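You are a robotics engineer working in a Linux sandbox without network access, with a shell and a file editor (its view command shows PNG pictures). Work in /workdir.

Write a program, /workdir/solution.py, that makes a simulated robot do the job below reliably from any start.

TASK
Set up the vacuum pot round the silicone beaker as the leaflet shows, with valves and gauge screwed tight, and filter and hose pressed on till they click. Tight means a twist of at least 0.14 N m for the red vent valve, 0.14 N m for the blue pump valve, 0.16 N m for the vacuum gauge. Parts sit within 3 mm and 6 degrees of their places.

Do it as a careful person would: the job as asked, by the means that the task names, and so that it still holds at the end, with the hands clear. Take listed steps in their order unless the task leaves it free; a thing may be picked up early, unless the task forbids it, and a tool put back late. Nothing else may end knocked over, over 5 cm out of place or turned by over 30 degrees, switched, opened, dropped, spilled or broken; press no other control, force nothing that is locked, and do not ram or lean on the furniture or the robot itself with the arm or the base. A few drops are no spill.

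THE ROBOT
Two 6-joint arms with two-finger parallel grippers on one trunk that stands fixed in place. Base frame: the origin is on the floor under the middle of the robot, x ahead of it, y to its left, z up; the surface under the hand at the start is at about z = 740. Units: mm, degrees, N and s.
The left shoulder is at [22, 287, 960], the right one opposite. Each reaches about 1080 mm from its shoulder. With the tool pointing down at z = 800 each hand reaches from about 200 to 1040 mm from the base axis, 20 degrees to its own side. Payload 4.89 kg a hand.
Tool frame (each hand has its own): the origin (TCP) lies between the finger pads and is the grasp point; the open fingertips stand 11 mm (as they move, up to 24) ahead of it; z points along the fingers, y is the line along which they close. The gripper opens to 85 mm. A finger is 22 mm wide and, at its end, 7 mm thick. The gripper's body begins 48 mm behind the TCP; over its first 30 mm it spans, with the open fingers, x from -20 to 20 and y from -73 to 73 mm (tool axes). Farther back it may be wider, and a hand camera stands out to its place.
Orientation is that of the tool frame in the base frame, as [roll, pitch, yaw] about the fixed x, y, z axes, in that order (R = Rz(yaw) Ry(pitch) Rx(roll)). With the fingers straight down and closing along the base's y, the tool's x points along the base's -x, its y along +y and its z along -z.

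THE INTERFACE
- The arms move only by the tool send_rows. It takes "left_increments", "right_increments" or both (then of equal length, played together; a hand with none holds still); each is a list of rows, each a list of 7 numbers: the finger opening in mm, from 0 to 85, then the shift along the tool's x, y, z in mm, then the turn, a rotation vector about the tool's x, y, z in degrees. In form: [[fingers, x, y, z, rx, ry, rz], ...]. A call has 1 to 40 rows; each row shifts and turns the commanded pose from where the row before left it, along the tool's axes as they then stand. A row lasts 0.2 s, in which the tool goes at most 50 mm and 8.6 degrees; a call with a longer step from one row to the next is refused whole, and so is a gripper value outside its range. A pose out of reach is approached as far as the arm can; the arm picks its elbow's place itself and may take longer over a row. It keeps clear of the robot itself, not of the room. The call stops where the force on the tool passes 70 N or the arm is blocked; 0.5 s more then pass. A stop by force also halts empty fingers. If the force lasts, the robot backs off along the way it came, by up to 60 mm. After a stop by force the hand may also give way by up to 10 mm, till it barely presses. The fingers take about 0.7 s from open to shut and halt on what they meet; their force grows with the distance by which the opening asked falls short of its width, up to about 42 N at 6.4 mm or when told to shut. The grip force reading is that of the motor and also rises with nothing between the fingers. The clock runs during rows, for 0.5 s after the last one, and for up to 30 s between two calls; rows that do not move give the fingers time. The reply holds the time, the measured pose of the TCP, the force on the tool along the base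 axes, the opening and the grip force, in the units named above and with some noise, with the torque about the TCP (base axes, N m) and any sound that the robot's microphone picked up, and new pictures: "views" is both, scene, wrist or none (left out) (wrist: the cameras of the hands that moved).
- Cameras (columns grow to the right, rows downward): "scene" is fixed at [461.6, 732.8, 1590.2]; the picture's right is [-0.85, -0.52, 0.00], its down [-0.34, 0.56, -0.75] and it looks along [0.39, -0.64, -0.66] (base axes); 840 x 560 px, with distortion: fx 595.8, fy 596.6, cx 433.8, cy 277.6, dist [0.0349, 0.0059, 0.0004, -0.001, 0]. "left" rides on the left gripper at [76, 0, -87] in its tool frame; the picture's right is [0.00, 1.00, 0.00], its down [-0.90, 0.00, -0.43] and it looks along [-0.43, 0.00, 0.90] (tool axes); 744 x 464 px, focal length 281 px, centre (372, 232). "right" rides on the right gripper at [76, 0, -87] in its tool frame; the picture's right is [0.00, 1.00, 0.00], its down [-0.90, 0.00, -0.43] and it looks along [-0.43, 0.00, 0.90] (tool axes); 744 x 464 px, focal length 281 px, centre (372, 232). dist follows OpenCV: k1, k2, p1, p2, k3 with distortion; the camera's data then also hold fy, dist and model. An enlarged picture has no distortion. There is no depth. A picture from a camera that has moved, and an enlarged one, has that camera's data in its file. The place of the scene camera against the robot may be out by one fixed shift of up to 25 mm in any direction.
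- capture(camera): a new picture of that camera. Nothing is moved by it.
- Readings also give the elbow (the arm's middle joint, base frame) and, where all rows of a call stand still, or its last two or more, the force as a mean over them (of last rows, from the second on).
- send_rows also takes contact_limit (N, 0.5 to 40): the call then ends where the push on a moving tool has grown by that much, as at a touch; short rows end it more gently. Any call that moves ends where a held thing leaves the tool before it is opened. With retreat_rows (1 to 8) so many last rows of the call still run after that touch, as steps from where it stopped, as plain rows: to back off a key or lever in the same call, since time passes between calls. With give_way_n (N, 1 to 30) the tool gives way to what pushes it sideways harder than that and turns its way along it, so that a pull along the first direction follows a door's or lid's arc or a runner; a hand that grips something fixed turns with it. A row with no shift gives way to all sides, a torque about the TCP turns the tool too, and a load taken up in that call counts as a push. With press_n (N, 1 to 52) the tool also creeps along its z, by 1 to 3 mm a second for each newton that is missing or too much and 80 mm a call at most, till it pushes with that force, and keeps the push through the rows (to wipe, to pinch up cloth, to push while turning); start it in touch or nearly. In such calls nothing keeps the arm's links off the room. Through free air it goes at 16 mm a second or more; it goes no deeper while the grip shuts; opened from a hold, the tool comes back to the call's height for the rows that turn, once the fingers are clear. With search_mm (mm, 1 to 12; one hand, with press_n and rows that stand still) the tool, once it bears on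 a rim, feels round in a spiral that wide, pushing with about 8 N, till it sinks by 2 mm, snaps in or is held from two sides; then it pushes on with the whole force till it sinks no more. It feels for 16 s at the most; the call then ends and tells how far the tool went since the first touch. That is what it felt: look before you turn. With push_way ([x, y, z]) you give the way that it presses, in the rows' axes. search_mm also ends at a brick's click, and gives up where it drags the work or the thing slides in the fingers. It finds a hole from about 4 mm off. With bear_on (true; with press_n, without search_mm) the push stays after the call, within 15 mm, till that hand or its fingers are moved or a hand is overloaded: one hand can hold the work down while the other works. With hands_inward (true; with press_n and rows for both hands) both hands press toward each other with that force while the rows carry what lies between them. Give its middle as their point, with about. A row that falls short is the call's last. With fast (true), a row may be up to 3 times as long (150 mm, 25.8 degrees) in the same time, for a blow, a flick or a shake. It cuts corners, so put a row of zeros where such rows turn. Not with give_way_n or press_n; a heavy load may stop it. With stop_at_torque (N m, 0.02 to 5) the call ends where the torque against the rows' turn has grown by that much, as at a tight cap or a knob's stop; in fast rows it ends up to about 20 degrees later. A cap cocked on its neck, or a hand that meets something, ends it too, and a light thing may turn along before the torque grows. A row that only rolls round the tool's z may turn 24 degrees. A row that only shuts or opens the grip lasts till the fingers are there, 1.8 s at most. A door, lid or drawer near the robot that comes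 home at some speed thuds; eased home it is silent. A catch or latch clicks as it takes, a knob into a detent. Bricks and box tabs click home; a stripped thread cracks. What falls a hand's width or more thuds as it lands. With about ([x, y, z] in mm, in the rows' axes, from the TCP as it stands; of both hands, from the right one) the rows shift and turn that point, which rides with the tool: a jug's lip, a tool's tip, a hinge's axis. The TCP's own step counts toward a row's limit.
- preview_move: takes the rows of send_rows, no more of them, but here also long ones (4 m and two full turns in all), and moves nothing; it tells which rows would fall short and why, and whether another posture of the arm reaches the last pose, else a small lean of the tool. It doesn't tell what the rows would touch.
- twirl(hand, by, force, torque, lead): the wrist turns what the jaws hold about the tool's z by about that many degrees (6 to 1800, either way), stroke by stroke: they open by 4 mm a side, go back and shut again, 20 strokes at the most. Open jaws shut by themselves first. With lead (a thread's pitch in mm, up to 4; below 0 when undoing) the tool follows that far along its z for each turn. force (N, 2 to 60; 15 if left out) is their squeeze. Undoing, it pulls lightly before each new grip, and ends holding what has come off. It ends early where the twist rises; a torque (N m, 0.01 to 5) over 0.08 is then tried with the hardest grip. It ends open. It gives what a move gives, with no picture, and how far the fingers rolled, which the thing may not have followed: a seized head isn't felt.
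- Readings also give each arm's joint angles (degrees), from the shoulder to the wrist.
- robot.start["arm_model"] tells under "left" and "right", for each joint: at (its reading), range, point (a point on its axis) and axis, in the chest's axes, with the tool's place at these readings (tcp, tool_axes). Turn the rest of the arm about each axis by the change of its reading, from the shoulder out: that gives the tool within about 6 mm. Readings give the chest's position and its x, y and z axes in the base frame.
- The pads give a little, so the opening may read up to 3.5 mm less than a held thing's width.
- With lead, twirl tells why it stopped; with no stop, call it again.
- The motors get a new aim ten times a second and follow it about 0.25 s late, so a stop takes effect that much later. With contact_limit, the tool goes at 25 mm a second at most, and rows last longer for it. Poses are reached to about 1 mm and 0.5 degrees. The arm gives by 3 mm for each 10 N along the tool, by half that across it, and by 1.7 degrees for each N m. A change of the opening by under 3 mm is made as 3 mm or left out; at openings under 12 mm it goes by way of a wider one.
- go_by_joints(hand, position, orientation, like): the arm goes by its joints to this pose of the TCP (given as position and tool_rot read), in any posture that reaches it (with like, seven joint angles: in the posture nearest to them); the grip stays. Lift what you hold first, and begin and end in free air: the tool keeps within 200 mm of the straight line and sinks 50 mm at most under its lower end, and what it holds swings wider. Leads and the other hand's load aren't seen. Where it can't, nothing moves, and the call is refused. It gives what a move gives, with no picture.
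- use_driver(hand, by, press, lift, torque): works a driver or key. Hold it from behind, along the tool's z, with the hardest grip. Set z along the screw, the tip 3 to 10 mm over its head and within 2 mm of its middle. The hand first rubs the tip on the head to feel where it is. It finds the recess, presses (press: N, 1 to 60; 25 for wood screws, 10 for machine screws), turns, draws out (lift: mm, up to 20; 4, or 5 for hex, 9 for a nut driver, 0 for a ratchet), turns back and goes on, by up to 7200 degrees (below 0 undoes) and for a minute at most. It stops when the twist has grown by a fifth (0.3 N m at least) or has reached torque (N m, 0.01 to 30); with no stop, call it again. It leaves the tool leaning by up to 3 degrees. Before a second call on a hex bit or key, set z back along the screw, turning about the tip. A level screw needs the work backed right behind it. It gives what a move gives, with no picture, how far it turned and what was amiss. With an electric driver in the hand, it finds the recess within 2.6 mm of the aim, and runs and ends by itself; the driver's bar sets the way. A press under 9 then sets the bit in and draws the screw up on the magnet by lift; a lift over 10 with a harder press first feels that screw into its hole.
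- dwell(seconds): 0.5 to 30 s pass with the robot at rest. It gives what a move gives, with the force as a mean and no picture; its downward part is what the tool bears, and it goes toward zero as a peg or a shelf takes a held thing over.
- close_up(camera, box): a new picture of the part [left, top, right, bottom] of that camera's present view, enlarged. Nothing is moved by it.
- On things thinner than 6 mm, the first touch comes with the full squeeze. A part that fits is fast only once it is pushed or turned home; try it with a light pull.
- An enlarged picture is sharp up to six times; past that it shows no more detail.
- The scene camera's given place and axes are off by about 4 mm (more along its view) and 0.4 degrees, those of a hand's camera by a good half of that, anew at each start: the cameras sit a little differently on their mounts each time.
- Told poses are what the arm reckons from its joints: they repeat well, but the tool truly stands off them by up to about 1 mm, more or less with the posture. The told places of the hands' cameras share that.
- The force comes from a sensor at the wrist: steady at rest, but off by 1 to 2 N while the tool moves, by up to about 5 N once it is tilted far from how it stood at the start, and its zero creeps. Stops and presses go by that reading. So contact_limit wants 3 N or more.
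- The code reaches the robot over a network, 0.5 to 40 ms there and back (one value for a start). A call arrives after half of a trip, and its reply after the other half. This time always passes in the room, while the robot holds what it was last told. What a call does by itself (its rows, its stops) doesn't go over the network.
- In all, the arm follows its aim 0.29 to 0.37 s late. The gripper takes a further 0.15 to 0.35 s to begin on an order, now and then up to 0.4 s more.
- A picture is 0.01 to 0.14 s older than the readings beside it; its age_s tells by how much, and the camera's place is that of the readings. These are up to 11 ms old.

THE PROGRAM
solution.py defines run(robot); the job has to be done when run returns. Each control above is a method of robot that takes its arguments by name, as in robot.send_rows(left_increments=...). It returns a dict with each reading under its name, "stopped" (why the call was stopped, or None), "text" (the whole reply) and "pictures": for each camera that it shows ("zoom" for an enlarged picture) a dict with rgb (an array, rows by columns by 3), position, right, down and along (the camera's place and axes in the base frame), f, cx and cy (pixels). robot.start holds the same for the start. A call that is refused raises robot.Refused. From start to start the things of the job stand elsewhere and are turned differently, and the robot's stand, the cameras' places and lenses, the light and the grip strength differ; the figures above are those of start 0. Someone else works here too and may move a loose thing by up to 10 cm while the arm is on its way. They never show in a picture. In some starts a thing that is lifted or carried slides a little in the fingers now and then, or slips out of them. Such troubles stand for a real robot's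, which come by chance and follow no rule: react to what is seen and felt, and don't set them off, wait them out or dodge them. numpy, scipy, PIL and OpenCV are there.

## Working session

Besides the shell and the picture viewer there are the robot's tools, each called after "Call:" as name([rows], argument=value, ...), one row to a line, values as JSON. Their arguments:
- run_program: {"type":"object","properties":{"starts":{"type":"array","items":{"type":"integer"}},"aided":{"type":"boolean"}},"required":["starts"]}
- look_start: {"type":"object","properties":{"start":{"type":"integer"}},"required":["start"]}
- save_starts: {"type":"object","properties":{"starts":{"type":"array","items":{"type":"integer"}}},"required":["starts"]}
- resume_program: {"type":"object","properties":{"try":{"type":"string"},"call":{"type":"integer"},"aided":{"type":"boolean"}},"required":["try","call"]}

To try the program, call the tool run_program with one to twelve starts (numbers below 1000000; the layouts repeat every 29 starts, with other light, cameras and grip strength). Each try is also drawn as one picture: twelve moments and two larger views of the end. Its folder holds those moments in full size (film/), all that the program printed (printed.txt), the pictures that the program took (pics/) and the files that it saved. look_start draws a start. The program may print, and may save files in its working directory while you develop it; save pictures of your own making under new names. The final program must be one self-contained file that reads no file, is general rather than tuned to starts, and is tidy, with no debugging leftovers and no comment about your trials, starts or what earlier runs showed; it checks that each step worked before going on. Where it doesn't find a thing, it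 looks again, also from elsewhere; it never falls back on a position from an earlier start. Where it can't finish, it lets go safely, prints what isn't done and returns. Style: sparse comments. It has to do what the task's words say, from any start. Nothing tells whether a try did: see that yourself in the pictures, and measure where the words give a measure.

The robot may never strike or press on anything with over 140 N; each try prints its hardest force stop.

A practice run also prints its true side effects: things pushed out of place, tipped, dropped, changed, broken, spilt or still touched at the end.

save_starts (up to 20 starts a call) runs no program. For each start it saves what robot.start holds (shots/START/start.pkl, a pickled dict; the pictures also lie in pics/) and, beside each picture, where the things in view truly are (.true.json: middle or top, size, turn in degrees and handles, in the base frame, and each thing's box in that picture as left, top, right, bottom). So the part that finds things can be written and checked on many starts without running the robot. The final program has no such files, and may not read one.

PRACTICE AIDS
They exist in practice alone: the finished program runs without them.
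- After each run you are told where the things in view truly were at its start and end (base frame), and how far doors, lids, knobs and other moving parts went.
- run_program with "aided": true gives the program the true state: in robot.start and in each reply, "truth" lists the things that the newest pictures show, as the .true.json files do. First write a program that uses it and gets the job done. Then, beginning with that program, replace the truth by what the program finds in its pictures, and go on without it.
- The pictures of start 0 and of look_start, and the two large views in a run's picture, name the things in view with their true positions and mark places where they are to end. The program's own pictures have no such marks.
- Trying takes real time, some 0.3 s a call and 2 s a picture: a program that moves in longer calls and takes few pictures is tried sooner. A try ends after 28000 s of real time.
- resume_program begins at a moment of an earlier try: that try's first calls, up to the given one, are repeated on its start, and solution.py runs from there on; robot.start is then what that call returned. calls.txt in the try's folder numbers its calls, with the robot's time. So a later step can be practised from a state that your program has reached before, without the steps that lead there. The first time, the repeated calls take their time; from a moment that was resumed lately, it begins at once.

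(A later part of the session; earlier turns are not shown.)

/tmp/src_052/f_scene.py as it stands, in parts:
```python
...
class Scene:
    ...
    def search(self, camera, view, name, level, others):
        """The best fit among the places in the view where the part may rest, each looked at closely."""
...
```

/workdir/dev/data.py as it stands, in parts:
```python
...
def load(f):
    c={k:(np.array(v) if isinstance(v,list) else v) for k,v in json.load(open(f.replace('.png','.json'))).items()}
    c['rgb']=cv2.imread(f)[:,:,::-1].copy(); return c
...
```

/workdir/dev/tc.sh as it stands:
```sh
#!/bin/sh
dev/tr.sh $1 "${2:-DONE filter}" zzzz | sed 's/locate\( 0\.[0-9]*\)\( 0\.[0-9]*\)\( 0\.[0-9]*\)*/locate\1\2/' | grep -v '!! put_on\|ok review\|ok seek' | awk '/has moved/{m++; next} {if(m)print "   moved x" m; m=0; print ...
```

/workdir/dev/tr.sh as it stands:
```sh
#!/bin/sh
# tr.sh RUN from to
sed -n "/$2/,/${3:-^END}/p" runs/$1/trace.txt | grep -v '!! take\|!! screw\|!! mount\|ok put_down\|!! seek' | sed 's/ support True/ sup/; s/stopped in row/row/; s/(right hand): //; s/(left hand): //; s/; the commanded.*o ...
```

```bash
cd /workdir; bash dev/tc.sh 049_start250 "DONE filter" | head -50; echo; bash dev/tc.sh 049_start283 "DONE filter" | head -40
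```

```text
[432 852] DONE filter cpu 84
[436 856] locate 0.63 0.62 by [ 0.3 -1. -0.1] coupler [588.1 -86.4 886.1] yaw -109 tilt 89.6 TRUE [582, -86] 877.0 y-20 t90
[438 856] PLAN coupler right 4.8 w 18.7 32 pick lean 45 tw -109 hi place lean 45 tw -121 lo yaw -37
[442 862] locate 0.69 0.69 by [-0.5 0.1 0.1] coupler [587.8 -86.4 886.2] yaw -109 tilt 89.6 TRUE [582, -86] 877.0 y-20 t90
[443 866] > right ['row 17 touch'] F [0.7 0.2 3. ] w 32.6
[444 868] !! reach something is in the fingers' way
[452 874] locate 0.65 0.64 by [-0.3 -0.6 -0.1] coupler [587. -83.1 886.2] yaw -115 tilt 89.7 TRUE [581, -82] 873.0 y155 t90
[454 874] PLAN coupler right 6.2 w 18.7 32 pick lean 45 tw -115 lo place lean 45 tw -177 hi yaw -97
   moved x2
[466 893] locate 0.62 0.62 by [ 0.1 0. -0.1] coupler [587. -82.8 886.9] yaw -116 tilt 90.3 TRUE [581, -82] 873.0 y155 t90
[468 893] PLAN coupler right 5.6 w 18.7 32 pick lean 45 tw -116 lo place lean 45 tw 171 hi yaw -97
[472 905] locate 0.65 0.65 by [-0.5 1.4 0.4] coupler [586.7 -81.5 887.3] yaw -115 tilt 90.7 TRUE [581, -82] 873.0 y155 t90
[473 909] > right ['row 17 touch'] F [ 1.1 0.5 -0.1] w 32.0
[473 909] reached [-0.3 -0.8 1.1]
[485 925] locate 0.78 0.78 by [-0.3 -0.7 -0.1] coupler [554.4 -65.9 886.2] yaw 96 tilt 90.0 TRUE [559, -66] 876.0 y-174 t90
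[487 925] PLAN coupler right 1.7 w 18.7 32 pick lean 30 tw 96 lo place lean 60 tw -83 hi yaw -7
[491 934] locate 0.70 0.70 by [-0.4 -2.3 0.2] coupler [554. -68.2 886.4] yaw 96 tilt 90.1 TRUE [559, -66] 876.0 y-174 t90
[495 942] took 0.76 shown 0.76 [ 0. 0. -0.] 0.0 w 18.2 coupler [554.3 -68.3 886.4] yaw 96 tilt 90.1 TRUE [559, -66] 906.0 y-174 t90 F [2.1 0. 0.2]
[498 951] held 0.57 [ 0.6 -0.3 0.4] 0.2 coupler [ 731.4 -38.7 1111.2] yaw -7 tilt 0.1 TRUE [737, -40] 1113.0 y-99 t0
[498 951] sup 0.64 0.49 by [-1.3 2.5 -2.5] seat [ 729.2 -34. 1039.3] blue valve [729.2 -34. 999.6] yaw -1 TRUE [729, -36] 1002.0 y-178 t0
[502 956] held 0.63 [ 0.4 -0.2 0.3] 0.2 coupler [ 728.9 -33.1 1061.8] yaw -7 tilt 0.1 TRUE [734, -35] 1064.0 y-99 t0
[502 956] sup 0.51 0.40 by [ 0.6 -0.3 0.4] seat [ 729.8 -34.3 1039.7] blue valve [ 729.8 -34.3 1000. ] yaw -0 TRUE [729, -36] 1002.0 y-178 t0
 [-6.1 -1.4 14.1] [-0.3 -0.2 9.7]
[510 972] > right ['heard: snap'] F [ 0.1 0.5 23. ] w 18.2
[510 972] pushed True [-0.4 -0.3 -0.2] F [ 0.1 0.5 23. ]
[511 974] > right ['heard: pop'] F [ 0.8 0. -0.4] w 31.7
[513 977] DONE coupler cpu 107
[515 981] END cpu 107

[436 978] DONE filter cpu 111
   moved x1
[446 988] locate 0.66 0.65 by [-0.1 0.2 -0. ] coupler [ 596.8 -177.6 886.9] yaw -68 tilt 89.6 TRUE [591, -180] 878.0 y-75 t91
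[448 988] PLAN coupler right 7.2 w 18.7 25.7 pick lean 46 tw -58 lo place lean 45 tw -56 hi yaw 43
[452 1000] locate 0.66 0.66 by [-2.4 2.8 0.8] coupler [ 594.2 -174.9 887.6] yaw -69 tilt 90.8 TRUE [591, -180] 878.0 y-75 t91
[456 1008] took 0.54 shown 0.54 [-0. -0. -0.] 0.0 w 18.5 coupler [ 595.6 -175.1 887.6] yaw -70 tilt 90.8 TRUE [591, -179] 908.0 y-92 t93 F [-0.6 -0.3 -0.4]
[460 1021] held 0.48 [ 2.7 -0. -0.5] 14.9 SLID coupler [ 714.3 -38.6 1114.4] yaw -54 tilt 14.8 TRUE [715, -35] 1112.0 y14 t4
[460 1021] sup 0.61 0.28 by [ 1.3 1. -0. ] seat [ 714.5 -35.1 1042.4] blue valve [ 714.5 -35.1 1002.7] yaw -0 TRUE [714, -36] 1002.0 y-116 t0
[464 1026] held 0.45 [ 3.8 -0.1 2.9] 0.4 SLID coupler [ 711.5 -30.8 1065.4] yaw 43 tilt 0.4 TRUE [715, -31] 1060.0 y15 t19
[464 1026] sup 0.54 0.25 by [-0.6 -0.7 0.9] seat [ 713.9 -35.8 1043.3] blue valve [ 713.9 -35.8 1003.6] yaw -0 TRUE [714, -36] 1002.0 y-116 t0
 [ 1.6 6.2 13.9] [ 0.6 -0.6 9.6]
[470 1040] > right ['row 12 touch'] F [ 1. -2.6 1.8] w 17.7
[472 1044] pushed False [ 3.3 -5.1 -5.7] F [ 3.6 -6.6 10.5]
[474 1048] > right ['heard: thud'] F [-0.7 -0.2 0. ] w 25.5
[475 1049] STROKE coupler right 1 lean 0 tw -0 hi
[478 1054] sup 0.78 0.62 by [-0.2 0.1 -0.9] seat [ 713.7 -35.7 1042.4] blue valve [ 713.7 -35.7 1002.7] yaw -0 TRUE [714, -36] 1002.0 y-116 t0
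[481 1063] !! press the coupler has come off
[498 1077] locate 0.67 0.65 by [-0.4 0.6 0.4] coupler [ 674.9 -254.2 887.3] yaw -159 tilt 89.8 TRUE [673, -250] 874.0 y-71 t90
[500 1077] PLAN coupler right 1.3 w 18.7 32 pick lean 45 tw -159 lo place lean 45 tw -101 hi yaw -1
   moved x2
[520 1095] locate 0.71 0.70 by [-0. 0.2 0.8] coupler [ 674.9 -254.2 889.3] yaw -160 tilt 90.0 TRUE [673, -250] 874.0 y-71 t90
[522 1095] PLAN coupler right 1.3 w 18.7 32 pick lean 45 tw -160 lo place lean 45 tw -102 hi yaw -1
   moved x2
[542 1113] locate 0.71 0.70 by [-0.1 0.3 1.1] coupler [ 674.7 -254.1 890.4] yaw -160 tilt 90.3 TRUE [673, -250] 874.0 y-71 t90
[544 1113] PLAN coupler right 1.4 w 18.7 32 pick lean 45 tw -160 lo place lean 45 tw -108 hi yaw -1
   moved x2
[564 1131] locate 0.69 0.68 by [-0.4 0.3 0.7] coupler [ 674.8 -254. 889. ] yaw -160 tilt 90.0 TRUE [673, -250] 874.0 y-71 t90
[566 1131] PLAN coupler right 1.3 w 18.7 32 pick lean 45 tw -160 lo place lean 45 tw -100 hi yaw -1
   moved x2
[586 1150] locate 0.71 0.70 by [-0.4 0.4 0.9] coupler [ 674.7 -254.1 889.4] yaw -160 tilt 90.0 TRUE [673, -250] 874.0 y-71 t90
[588 1150] PLAN coupler right 1.4 w 18.7 32 pick lean 45 tw -160 lo place lean 45 tw -108 hi yaw -1
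   moved x2
[608 1168] locate 0.71 0.70 by [-0.2 0.2 0.9] coupler [ 674.7 -254.5 889.8] yaw -160 tilt 89.9 TRUE [673, -250] 874.0 y-71 t90
[610 1168] PLAN coupler right 1.4 w 18.7 32 pick lean 45 tw -160 lo place lean 45 tw -109 hi yaw -1
   moved x2
[630 1187] locate 0.70 0.69 by [-0.3 0.5 0.6] coupler [ 674.9 -254. 889.2] yaw -160 tilt 90.0 TRUE [673, -250] 874.0 y-71 t90
[632 1187] PLAN coupler right 1.3 w 18.7 32 pick lean 45 tw -160 lo place lean 45 tw -102 hi yaw -1
   moved x2
[652 1206] locate 0.70 0.69 by [-0.3 0.1 0.4] coupler [ 674.8 -254. 888.6] yaw -159 tilt 90.0 TRUE [673, -250] 874.0 y-71 t90
[654 1206] PLAN coupler right 1.3 w 18.7 32 pick lean 45 tw -159 lo place lean 45 tw -102 hi yaw -1
```

```bash
cd /workdir; grep -l "pop" runs/*/trace.txt | head -20; grep -h -B3 -A3 "pop" runs/049_start250/trace.txt | cut -c1-200; ls runs/049_start250/film; tail -8 runs/049_start250/rows.txt
```

```text
runs/049_start250/trace.txt
[506 965]   lower [-0.3 -0.2  9.7] F [ 0.3 -0.4 -0.7]
[510 972]     > right ['heard: snap'] F [ 0.1  0.5 23. ] w 18.2
[510 972]   pushed True [-0.4 -0.3 -0.2] F [ 0.1  0.5 23. ]
[511 974]     > right ['heard: pop'] F [ 0.8  0.  -0.4] w 31.7
[513 977] DONE coupler cpu 107
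[515 981] END cpu 107
00_0s.png
01_35s.png
02_66s.png
03_110s.png
04_171s.png
05_220s.png
06_312s.png
07_399s.png
08_555s.png
09_774s.png
10_866s.png
11_981s.png
508 r 12 g0 [-10.3  -0.1   5.9   0.    0.    0. ] | [ 731.   -53.6 1059. ] [179.1 -60.8  96.2] F [0.5 0.8 4.6] T [0.0, 0.17, 0.13] w 18.2 38.8
509 r 1 g0 [-0.1 -0.2 -0.2  0.   0.   0. ] | [ 731.   -53.7 1059. ] [179.1 -60.8  96.2] F [0.4 0.5 4.7] T [0.02, 0.18, 0.13] w 18.2 39.2
510 r 9 g0 [-7.8  0.   4.5  0.   0.   0. ] | [ 731.   -53.8 1057.9] [178.8 -61.7  96.4] F [ 0.1  0.5 23. ] T [0.29, 0.43, 0.16] w 18.2 38.9
511 r 1 g32 [0. 0. 0. 0. 0. 0.] | [ 731.6  -53.9 1058.8] [178.8 -61.7  96.5] F [ 0.8  0.  -0.4] T [0.03, 0.17, 0.08] w 31.7 0.1
512 r 5 g32 [  0.   0. -50.   0.   0.   0.] | [ 734.7  -96.2 1072. ] [179.7 -60.4  95.6] F [ 1.2  0.6 -1. ] T [0.06, 0.22, 0.13] w 31.7 0.1
513 r 2 g32 [0. 0. 0. 0. 0. 0.] | [ 734.6  -96.2 1071.8] [179.8 -60.4  95.6] F [ 1.2  0.6 -1.1] T [0.08, 0.21, 0.12] w 31.7 0.1
514 r 11 g32 [-205.4 -156.2 -376.    -3.6  -35.4    4. ] | [ 599.4 -521.  1199.2] [179.8 -25.2  90. ] F [ 0.9  0.  -0.3] T [-0.02, 0.15, 0.06] w 31.7 0.0
515 r 2 g32 [0. 0. 0. 0. 0. 0.] | [ 599.9 -520.6 1199.2] [179.8 -25.   90. ] F [ 0.8  0.6 -0.2] T [-0.08, 0.15, 0.05] w 31.7 0.0
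```

View /workdir/runs/049_start250/film.png

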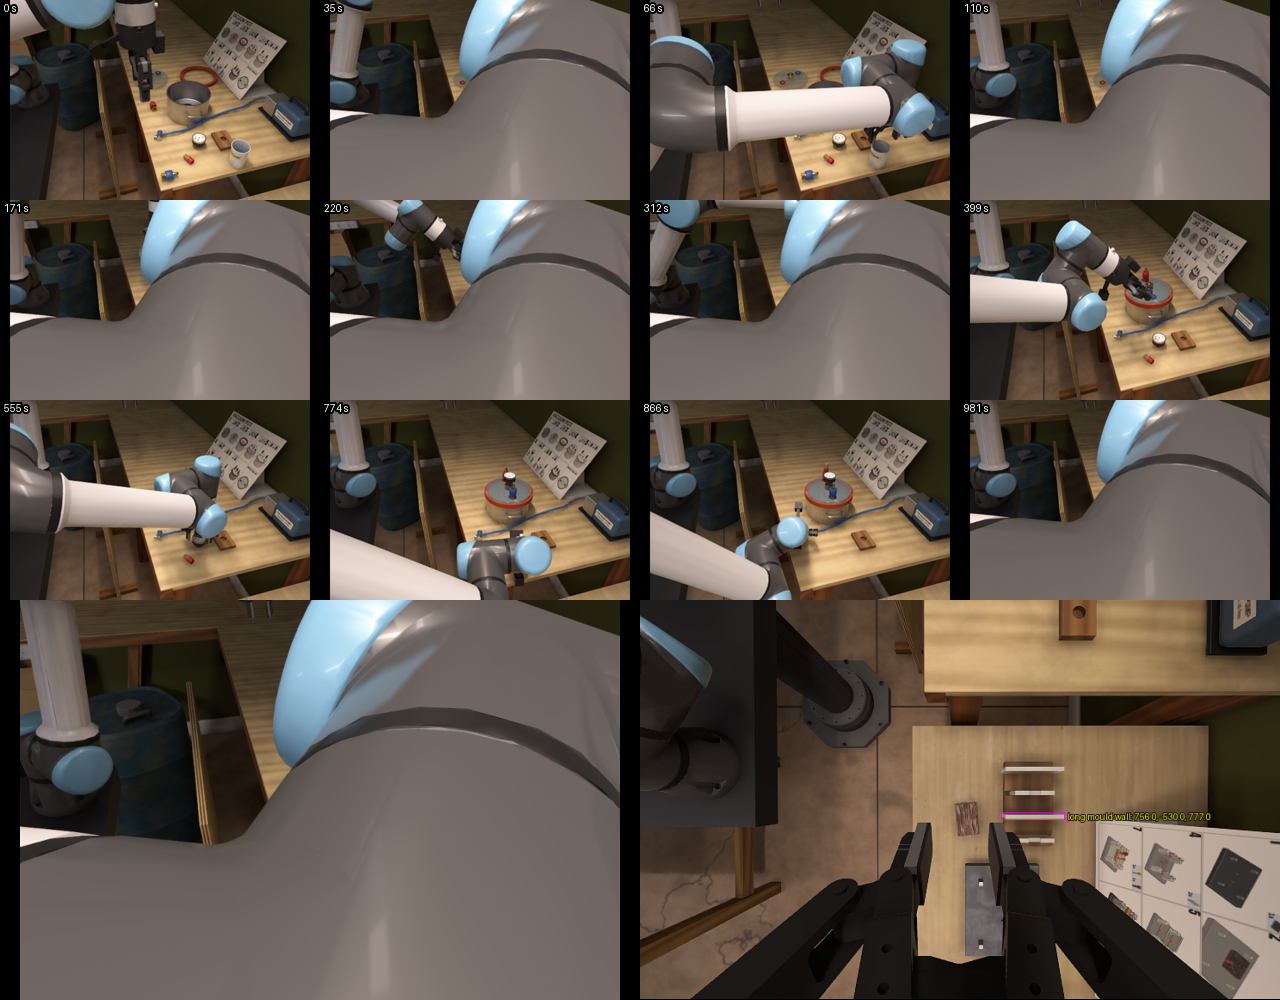

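```bash
cd /workdir; cat > dev/t_lid.py <<'E'
import re,glob,sys,numpy as np
for d in sorted(glob.glob('/workdir/runs/%s_*'%sys.argv[1])):
    out=[]; pot=None; est=None
    for l in open(d+'/trace.txt'):
        m=re.search(r' (pot|gasket|lid) \[([^\]]*)\] yaw \S+ tilt \S+ TRUE \[([^\]]*)\]',l)
        if m and ('support' in l or 'inspect' in l):
            t=np.array(eval(m[3])); e=np.array(m[2].split(),float)[:2]
            if m[1]=='pot': pot=t; pe=e
            elif m[1]=='gasket': gas=t; ge=e
            else: lid=t; le=e
        m=re.search(r'stroke .* \[([^\]]*)\] \S+ y\S+ t\S+$',l)
        if m: lid=np.array(eval(m[1]))
        if 'DONE' in l:
            n=l.split('DONE')[1].split('cpu')[0].strip()
            if n=='gasket': out.append('gas %s'%(gas-pot))
            if n in('lid','red valve','blue valve','gauge'): out.append('%s %s est %s'%(n[:4],lid-pot,(le-pe).round(1)))
    print(d[-3:],' | '.join(out))
E
python dev/t_lid.py 052; python dev/t_lid.py 049; sed -n 10,60p runs/052_start290/trace.txt | cut -c1-230
```

```text
290 gas [ 1. -1.] | lid [ 0. -1.] est [-0.8 -1.5] | red  [ 0. -3.] est [-0.9  0.3] | blue [ 0. -3.] est [-0.9 -3.1] | gaug [-1. -4.] est [-1.6 -4.7]
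291 gas [ 1. -1.] | lid [1. 0.] est [ 0.8 -0.9] | red  [1. 1.] est [1.1 1.6] | blue [3. 0.] est [2.  0.6] | gaug [3. 1.] est [2.1 1.1]
292 gas [0. 0.] | lid [1. 0.] est [ 0.1 -0.9] | red  [1. 0.] est [0.3 0.8] | blue [ 1. -1.] est [-0.8  0.1] | gaug [-1. -1.] est [-0.1 -2. ]
293 gas [0. 1.] | lid [0. 0.] est [0.4 0.4] | red  [ 1. -1.] est [ 0.  -0.9] | blue [1. 1.] est [-0.1 -0.8] | gaug [1. 1.] est [0.3 1.4]
294 gas [1. 1.] | lid [2. 1.] est [-1.   0.2] | red  [2. 1.] est [ 0.  -0.4] | blue [0. 0.] est [-0.8 -1.3] | gaug [0. 0.] est [-2.8 -1.3]
295 gas [-1.  1.] | lid [-1.  1.] est [-0.8 -0.7] | red  [-1.  1.] est [-1.2 -1.4]
296 gas [1. 0.] | lid [2. 0.] est [1.1 0.1] | red  [2. 1.] est [0.2 0.1] | blue [3. 2.] est [ 0.  -0.6] | gaug [3. 1.] est [0.3 1.3]
297 gas [0. 1.] | lid [0. 1.] est [0.5 0.5] | red  [0. 0.] est [0.8 0.6] | blue [2. 1.] est [1.3 0.1] | gaug [2. 1.] est [2.6 0.9]
298 gas [0. 0.] | lid [ 0. -1.] est [ 0.7 -0.2] | red  [1. 1.] est [1.1 0.4] | blue [1. 0.] est [0.1 0. ] | gaug [0. 1.] est [0.1 0.4]
299 gas [ 0. -1.] | lid [ 0. -1.] est [ 0.4 -1.8] | red  [1. 0.] est [ 0.  -0.9] | blue [ 0. -1.] est [-2.3 -1.9] | gaug [ 1. -1.] est [-0.9 -1.6]
300 gas [0. 0.] | lid [0. 0.] est [-3.4 -2.2] | red  [-1.  1.] est [-2.4 -0.2] | blue [-1.  0.] est [-3.3 -0.9] | gaug [-1. -2.] est [-3.4 -0.1]
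301 gas [1. 0.] | lid [1. 0.] est [1.  1.5] | red  [1. 0.] est [ 1.6 -0.1] | blue [1. 0.] est [1.1 0.3] | gaug [1. 0.] est [2.1 0.3]
244 gas [0. 0.] | lid [0. 0.] est [-0.3 -0.9] | red  [0. 1.] est [ 0.2 -0.6] | blue [1. 1.] est [-1.3 -0.6] | gaug [2. 1.] est [-0.6 -0.6]
245 gas [1. 0.] | lid [1. 0.] est [ 1.7 -1.1] | red  [1. 0.] est [ 0.9 -0.3] | blue [0. 0.] est [-1.  -0.5] | gaug [0. 1.] est [-0.7  0.1]
246 gas [0. 2.] | lid [1. 2.] est [ 0.8 -2.7] | red  [1. 1.] est [ 0.  -0.5] | blue [1. 0.] est [ 0.2 -3.3] | gaug [0. 1.] est [ 1.1 -3. ]
247 gas [0. 1.] | lid [1. 1.] est [-1.1 -1.1] | red  [0. 0.] est [ 0.2 -1.2] | blue [ 1. -1.] est [ 0.1 -2.6] | gaug [ 0. -1.] est [-0.1 -3.8]
249 gas [1. 0.] | lid [1. 0.] est [ 0.8 -0.9] | red  [ 1. -1.] est [ 0.4 -1.2] | blue [ 0. -2.] est [-0.7 -1.5] | gaug [ 1. -2.] est [-0.4 -2.4]
250 gas [0. 0.] | lid [0. 1.] est [-1.4  0.9] | red  [0. 1.] est [-0.8  0.5] | blue [0. 0.] est [-0.6 -0.1] | gaug [0. 1.] est [-1.   0.2]
253 gas [ 2. -1.] | lid [2. 0.] est [0.4 0.7] | red  [ 3. -1.] est [ 1.4 -0.4] | blue [2. 1.] est [1.4 0.2] | gaug [3. 1.] est [0.8 1.4]
254 gas [1. 2.] | lid [1. 1.] est [0.6 0.4] | red  [1. 1.] est [ 0.1 -0.8] | blue [1. 1.] est [-0.8 -0.9] | gaug [0. 1.] est [-0.5 -0.5]
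255 gas [1. 0.] | lid [0. 0.] est [-0.8  0.1] | red  [0. 1.] est [-0.8  0.6] | blue [-1.  0.] est [-2.1  0.7] | gaug [-1.  1.] est [-0.7  1.2]
258 gas [1. 3.] | lid [1. 3.] est [-0.1 -1.8] | red  [0. 4.] est [-0.8  1.8] | blue [0. 4.] est [-0.2  1.1] | gaug [0. 4.] est [-0.1 -0.8]
274 gas [0. 1.] | lid [-1.  1.] est [-1.1  0.8] | red  [0. 1.] est [-0.4  1.5] | blue [-1. -2.] est [-1.4 -0.1] | gaug [-1. -2.] est [ 0.  -0.8]
283 gas [1. 2.] | lid [1. 1.] est [-1.5 -0.8] | red  [1. 1.] est [ 0.8 -1.6] | blue [0. 0.] est [-0.2 -2. ] | gaug [0. 0.] est [ 0.3 -2.2]
[54 49]   0.95 filter [ 719.4 -234.3  886.2] yaw 106 tilt 89.6 TRUE [719.0, -234.0] 878.0 y106.0 t90
[54 49] PLAN beaker  left 0.7 w 55 72 pick lean 0 tw -15 hi place lean 0 tw -15 hi yaw 0
[59 64]   locate 0.63 0.63 by [ 0.1 -0.8  1.8] beaker [632.7 113.7 879. ] yaw 0 tilt 0.0 TRUE [634.0, 115.0] 878.0 y71.0 t0
[63 72]   took 0.61 shown 0.61 [-0.3 -0.1  0.4] 0.2 w 56.4 beaker [631.7 112.5 878.9] yaw 0 tilt 0.0 TRUE [633.0, 113.0] 908.0 y71.0 t0 F [ 0.2 -0.4 -0.9]
[66 78]   held 0.61 [-0.2  0.1  0.2] 0.1  beaker [ 786.4   29.6 1009.1] yaw 0 tilt 0.1 TRUE [788.0, 31.0] 1008.0 y71.0 t0
[66 78]   support True 0.65 by [ 1.1 -0.3 -0.6] seat [787.2  28.9 885.4] pot [787.2  28.9 877.4] yaw 88 tilt 0.0 TRUE [787.0, 30.0] 878.0 y-93.0 t0
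[70 86]   held 0.64 [ 0.4  0.1 -0.1] 0.2  beaker [787.4  28.7 903.7] yaw 0 tilt 0.1 TRUE [789.0, 30.0] 903.0 y71.0 t0
[70 86]   support True 0.56 by [-0.  -0.2 -0. ] seat [787.1  28.8 885.4] pot [787.1  28.8 877.4] yaw 88 tilt 0.0 TRUE [787.0, 30.0] 878.0 y-93.0 t0
[72 91]   lower [-0.   0.3  1.5] F [ 0.6 -0.5  0.9]
[79 100]   support True 0.60 by [-0.1  0.1 -0.4] seat [787.1  28.9 885. ] pot [787.1  28.9 877. ] yaw 88 tilt 0.0 TRUE [787.0, 30.0] 878.0 y-93.0 t0
[79 100]   inspect 0.60 0.60 0.60 off [1.2 0.5 0.6] beaker [788.3  29.4 885.7] yaw 0 tilt 0.0 TRUE [789.0, 30.0] 886.0 y71.0 t0
[79 100] DONE beaker cpu 36
[79 100] PLAN gasket  left 0.7 w 18 36 pick lean 0 tw 60 hi place lean 0 tw 60 hi yaw 0
[82 106]   locate 0.61 0.61 by [ 0.5  0.7 -1.6] gasket [940.1 269.4 876.7] yaw 0 tilt 0.0 TRUE [940.0, 270.0] 878.0 y-90.0 t0
[86 114]   took 0.62 shown 0.62 [-0.   0.1 -0.1] 0.1 w 17.2 gasket [940.1 268.4 876.8] yaw 0 tilt 0.0 TRUE [940.0, 269.0] 908.0 y-91.0 t0 F [ 0.6  0.3 -1.6]
[89 122]   held 0.68 [ 0.5 -0.1  0.5] 0.0 SLID gasket [ 786.9   29.  1041.4] yaw -0 tilt 0.2 TRUE [787.0, 29.0] 1042.0 y-91.0 t0
[89 122]   support True 0.63 by [-0.1  0.7 -0.4] seat [787.   29.6 971.6] pot [787.   29.6 876.6] yaw 87 tilt 0.0 TRUE [787.0, 30.0] 878.0 y-93.0 t0
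[93 128]   held 0.68 [-0.1 -0.3 -0.3] 0.1  gasket [787.3  29.8 988. ] yaw 0 tilt 0.4 TRUE [787.0, 30.0] 989.0 y-91.0 t0
[93 128]   support True 0.61 by [0.6 0.1 0.1] seat [787.5  29.7 971.7] pot [787.5  29.7 876.7] yaw 87 tilt 0.0 TRUE [787.0, 30.0] 878.0 y-93.0 t0
[95 133]   lower [-0.5  0.2 -0.4] F [-0.6  0.1  2.6]
[102 140]   inspect 0.66 0.66 off [ 0.  -0.6  0.2] gasket [787.6  29.1 971.8] yaw -0 tilt 0.0 TRUE [788.0, 29.0] 973.0 y-91.0 t0
[102 140] DONE gasket cpu 41
[102 140] PLAN lid  left 1.0 w 31.4 50 pick lean 0 tw -22 hi place lean 0 tw -93 hi yaw -93
[105 147]   locate 0.70 0.70 by [ 0.3 -0.4  0.2] lid [712.3 383.5 877.3] yaw -22 tilt 0.0 TRUE [713.0, 384.0] 878.0 y-22.0 t0
[109 155]   took 0.72 shown 0.71 [-0.1 -0.1  0. ] 0.4 w 32.0 lid [711.8 382.4 877.2] yaw -22 tilt 0.0 TRUE [712.0, 384.0] 907.0 y-22.0 t0 F [ 0.3  0.6 -5.6]
[113 166]   held 0.82 [-1.2 -0.   0.2] 0.9 SLID lid [ 788.    28.3 1053.1] yaw -93 tilt 0.8 TRUE [789.0, 29.0] 1053.0 y-92.0 t0
[113 166]   support True 0.43 by [-0.6 -0.8  0.1] seat [787.   28.2 983. ] gasket [787.   28.2 972. ] yaw -0 tilt 0.0 TRUE [788.0, 29.0] 973.0 y-91.0 t0
[117 171]   held 0.85 [ 0.3 -0.1 -0.3] 0.5  lid [787.6  27.9 998.6] yaw -93 tilt 0.4 TRUE [789.0, 29.0] 998.0 y-92.0 t1
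[117 171]   support True 0.55 by [-0.2 -0.1  0. ] seat [786.8  28.2 983. ] gasket [786.8  28.2 972. ] yaw -0 tilt 0.0 TRUE [788.0, 29.0] 973.0 y-91.0 t0
[119 176]   lower [-0.3  0.   0.1] F [-0.2  0.4  0.3]
[126 183]   support True 0.52 by [ 0.2  0.1 -0.4] seat [787.   28.2 982.6] gasket [787.   28.2 971.6] yaw -0 tilt 0.0 TRUE [788.0, 29.0] 973.0 y-91.0 t0
[126 183]   inspect 0.52 0.74 0.73 off [-0.3  0.   0.2] lid [786.7  28.2 982.8] yaw -92 tilt 0.0 TRUE [787.0, 29.0] 984.0 y-92.0 t0
[126 183] DONE lid cpu 45
[126 183] PLAN red valve SHUNT [703.3 -89.2 890.5] right 6.9 w 54.0 70.0 pick lean 45 tw -142 lo place lean 45 tw 173 lo yaw -94
[131 204]   locate 0.87 0.78 by [0.6 0.5 0.4] red valve [ 941.  -143.4  890.6] yaw -52 tilt 89.9 TRUE [940.0, -144.0] 878.0 y129.0 t90
[135 212]   took 0.86 shown 0.88 [-0.1 -0.  -0.6] 0.2 w 53.2 red valve [ 940.9 -144.4  890.5] yaw -52 tilt 89.7 TRUE [940.0, -145.0] 907.0 y46.0 t90 F [-0.2 -1.6  1.2]
[138 221]   held 0.94 [ 0.2 -0.2  0.8] 0.2  red valve [ 700.3 -116.   920.1] yaw -97 tilt 89.1 TRUE [700.0, -116.0] 907.0 y61.0 t89
[140 226]   lower [ -86.5 -177.2 -109.9] F [ 0.  -0.1  0.6]
[145 233]   ok put_down None
[145 233]   !! put_on the red valve now lies where it is easier to take
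[145 233] PLAN red valve  right 1.1 w 26.8 42 pick lean 45 tw -97 hi place lean 44 tw 165 lo yaw -15
[148 241]   locate 0.79 0.79 by [-6.8  1.4 -0.4] red valve [ 693.3 -114.6  890.1] yaw -97 tilt 88.7 TRUE [693.0, -115.0] 874.0 y173.0 t90
[152 248]   took 0.83 shown 0.83 [-0.  0.  0.] 0.0 w 26.8 red valve [ 693.6 -114.4  890. ] yaw -97 tilt 88.6 TRUE [693.0, -115.0] 903.0 y173.0 t90 F [ 1.  -0.5  0.7]
[156 261]   held 0.74 [-0.3 -0.9 -0.3] 0.8  red valve [ 789.7   87.8 1070.1] yaw -15 tilt 0.3 TRUE [789.0, 88.0] 1070.0 y-171.0 t2
[156 261]   support True 0.86 1.05 by [0.7 0.7 0.8] seat [ 790.    88.8 1001.2] lid [787.7  28.9 983.6] yaw -92 tilt 0.0 TRUE [787.0, 29.0] 984.0 y-92.0 t0
[160 266]   held 0.80 [-0.4 -0.7 -0.3] 0.3  red valve [ 790.6   88.5 1017.9] yaw -15 tilt 0.2 TRUE [790.0, 89.0] 1018.0 y-170.0 t1
[160 266]   support True 0.84 1.08 by [ 0.2 -0.1 -0.2] seat [ 790.1   88.7 1001. ] lid [787.9  28.8 983.4] yaw -92 tilt 0.0 TRUE [787.0, 29.0] 984.0 y-92.0 t0
[162 270]   lower [0.8 4.  8. ] F [ 0.2 -0.2  1.4]
[164 274]   lower [0.1 0.7 4.5] F [0.6 0.1 2.4]
[167 278] STROKE red valve left 31 lean 0 tw 120 hi
[175 296]   support True 0.61 0.74 by [-1.5  1.3 -0.3] seat [ 788.6   90.  1000.6] lid [786.6  30.  983. ] yaw -92 tilt 0.0 TRUE [787.0, 29.0] 984.0 y-92.0 t0
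```

```bash
cd /workdir; cat > dev/t_home.py <<'E'
import glob,pickle,numpy as np
np.set_printoptions(precision=0,suppress=True)
seen={}
for f in sorted(glob.glob('/workdir/runs/*/start.pkl')+glob.glob('/workdir/shots/*/start.pkl')):
    s=pickle.load(open(f,'rb')); n=int(f.split('/')[-2].split('start')[-1])
    if n%29 not in seen: seen[n%29]=(np.array(s['left_position']),np.array(s['right_position']),np.array(s['left_tool_rot']),np.array(s['right_tool_rot']),np.array(s['pictures']['scene']['position']))
for k in sorted(seen): print(k,*seen[k])
E
python dev/t_home.py
```

```text
0 [ 445.  166. 1209.] [ 524. -200. 1142.] [ 180.    0. -180.] [-180.    0.  180.] [ 534.  677. 1683.]
1 [ 502.  250. 1214.] [ 517. -218. 1143.] [180.   0. 180.] [180.   0. 180.] [ 453.  782. 1582.]
2 [ 523.  201. 1199.] [ 522. -204. 1202.] [-180.    0.  180.] [-180.    0. -180.] [ 606.  624. 1774.]
3 [ 378.   87. 1236.] [ 555. -239. 1180.] [-180.    0.  180.] [180.   0. 180.] [ 376.  631. 1733.]
4 [ 538.  292. 1183.] [ 496. -261. 1195.] [180.   0. 180.] [180.   0. 180.] [ 529. -485. 1699.]
5 [ 502.  249. 1184.] [ 447. -158. 1210.] [-180.    0.  180.] [180.   0. 180.] [ 603.  884. 1578.]
6 [ 511.  231. 1174.] [ 532. -178. 1153.] [180.   0. 180.] [ 180.    0. -180.] [ 497.  782. 1682.]
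7 [ 441.  173. 1216.] [ 511. -231. 1191.] [-180.    0. -180.] [-180.   -0. -180.] [ 548.  634. 1810.]
8 [ 489.  272. 1218.] [ 540. -150. 1156.] [-180.    0.  180.] [180.   0. 180.] [ 396. 1059. 1777.]
9 [ 530.  182. 1178.] [ 598. -293. 1149.] [-180.    0.  180.] [-180.    0.  180.] [ 572.  629. 1723.]
10 [ 485.  281. 1158.] [ 530. -182. 1192.] [ 180.    0. -180.] [-180.    0. -180.] [ 456.  597. 1794.]
11 [ 512.  229. 1180.] [ 493. -266. 1187.] [-180.    0.  180.] [-180.    0.  180.] [ 382. 1079. 1702.]
12 [ 438.  180. 1233.] [ 519. -211. 1211.] [-180.    0.  180.] [180.   0. 180.] [ 430.  740. 1676.]
13 [ 521.  206. 1152.] [ 499. -256. 1215.] [ 180.    0. -180.] [-180.    0.  180.] [ 540.  872. 1508.]
14 [ 522.  205. 1163.] [ 442. -172. 1218.] [-180.    0.  180.] [-180.    0.  180.] [ 442. -613. 1642.]
15 [ 513.  226. 1223.] [ 519. -212. 1213.] [-180.   -0.  180.] [-180.    0. -180.] [ 557.  764. 1720.]
16 [ 493.  266. 1180.] [ 374. -103. 1240.] [ 180.    0. -180.] [180.  -0. 180.] [ 406.  694. 1773.]
17 [ 452.  143. 1226.] [ 532. -176. 1174.] [180.  -0. 180.] [-180.    0.  180.] [ 466.  583. 1769.]
18 [ 512.  229. 1225.] [ 525. -194. 1170.] [180.   0. 180.] [180.   0. 180.] [ 383. 1032. 1818.]
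19 [ 509.  236. 1231.] [ 431. -198. 1233.] [-180.    0. -180.] [-180.    0. -180.] [ 450. -455. 1708.]
20 [ 510.  234. 1231.] [ 526. -192. 1203.] [-180.    0. -180.] [-180.    0.  180.] [ 550.  677. 1652.]
21 [ 440.  179. 1234.] [ 441. -174. 1238.] [-180.    0.  180.] [-180.    0.  180.] [ 286. -569. 1544.]
22 [ 533.  174. 1157.] [ 444. -168. 1216.] [-180.    0.  180.] [180.   0. 180.] [ 502.  792. 1615.]
23 [ 492.  268. 1185.] [ 534. -172. 1184.] [-180.    0.  180.] [180.   0. 180.] [ 254. -605. 1318.]
24 [ 514.  224. 1192.] [ 625. -344. 1151.] [180.   0. 180.] [-180.    0.  180.] [ 510.  749. 1642.]
25 [ 532.  178. 1178.] [ 527. -191. 1166.] [-180.   -0.  180.] [-180.    0. -180.] [ 584.  789. 1612.]
26 [ 535.  168. 1146.] [ 510. -234. 1211.] [180.   0. 180.] [-180.    0. -180.] [ 367. -709. 2058.]
27 [ 491.  335. 1158.] [ 467.  -82. 1145.] [-180.    0.  180.] [-180.    0.  180.] [ 367. -637. 1290.]
28 [ 522.  203. 1168.] [ 514. -225. 1191.] [-180.    0.  180.] [ 180.    0. -180.] [ 493.  792. 1632.]
```

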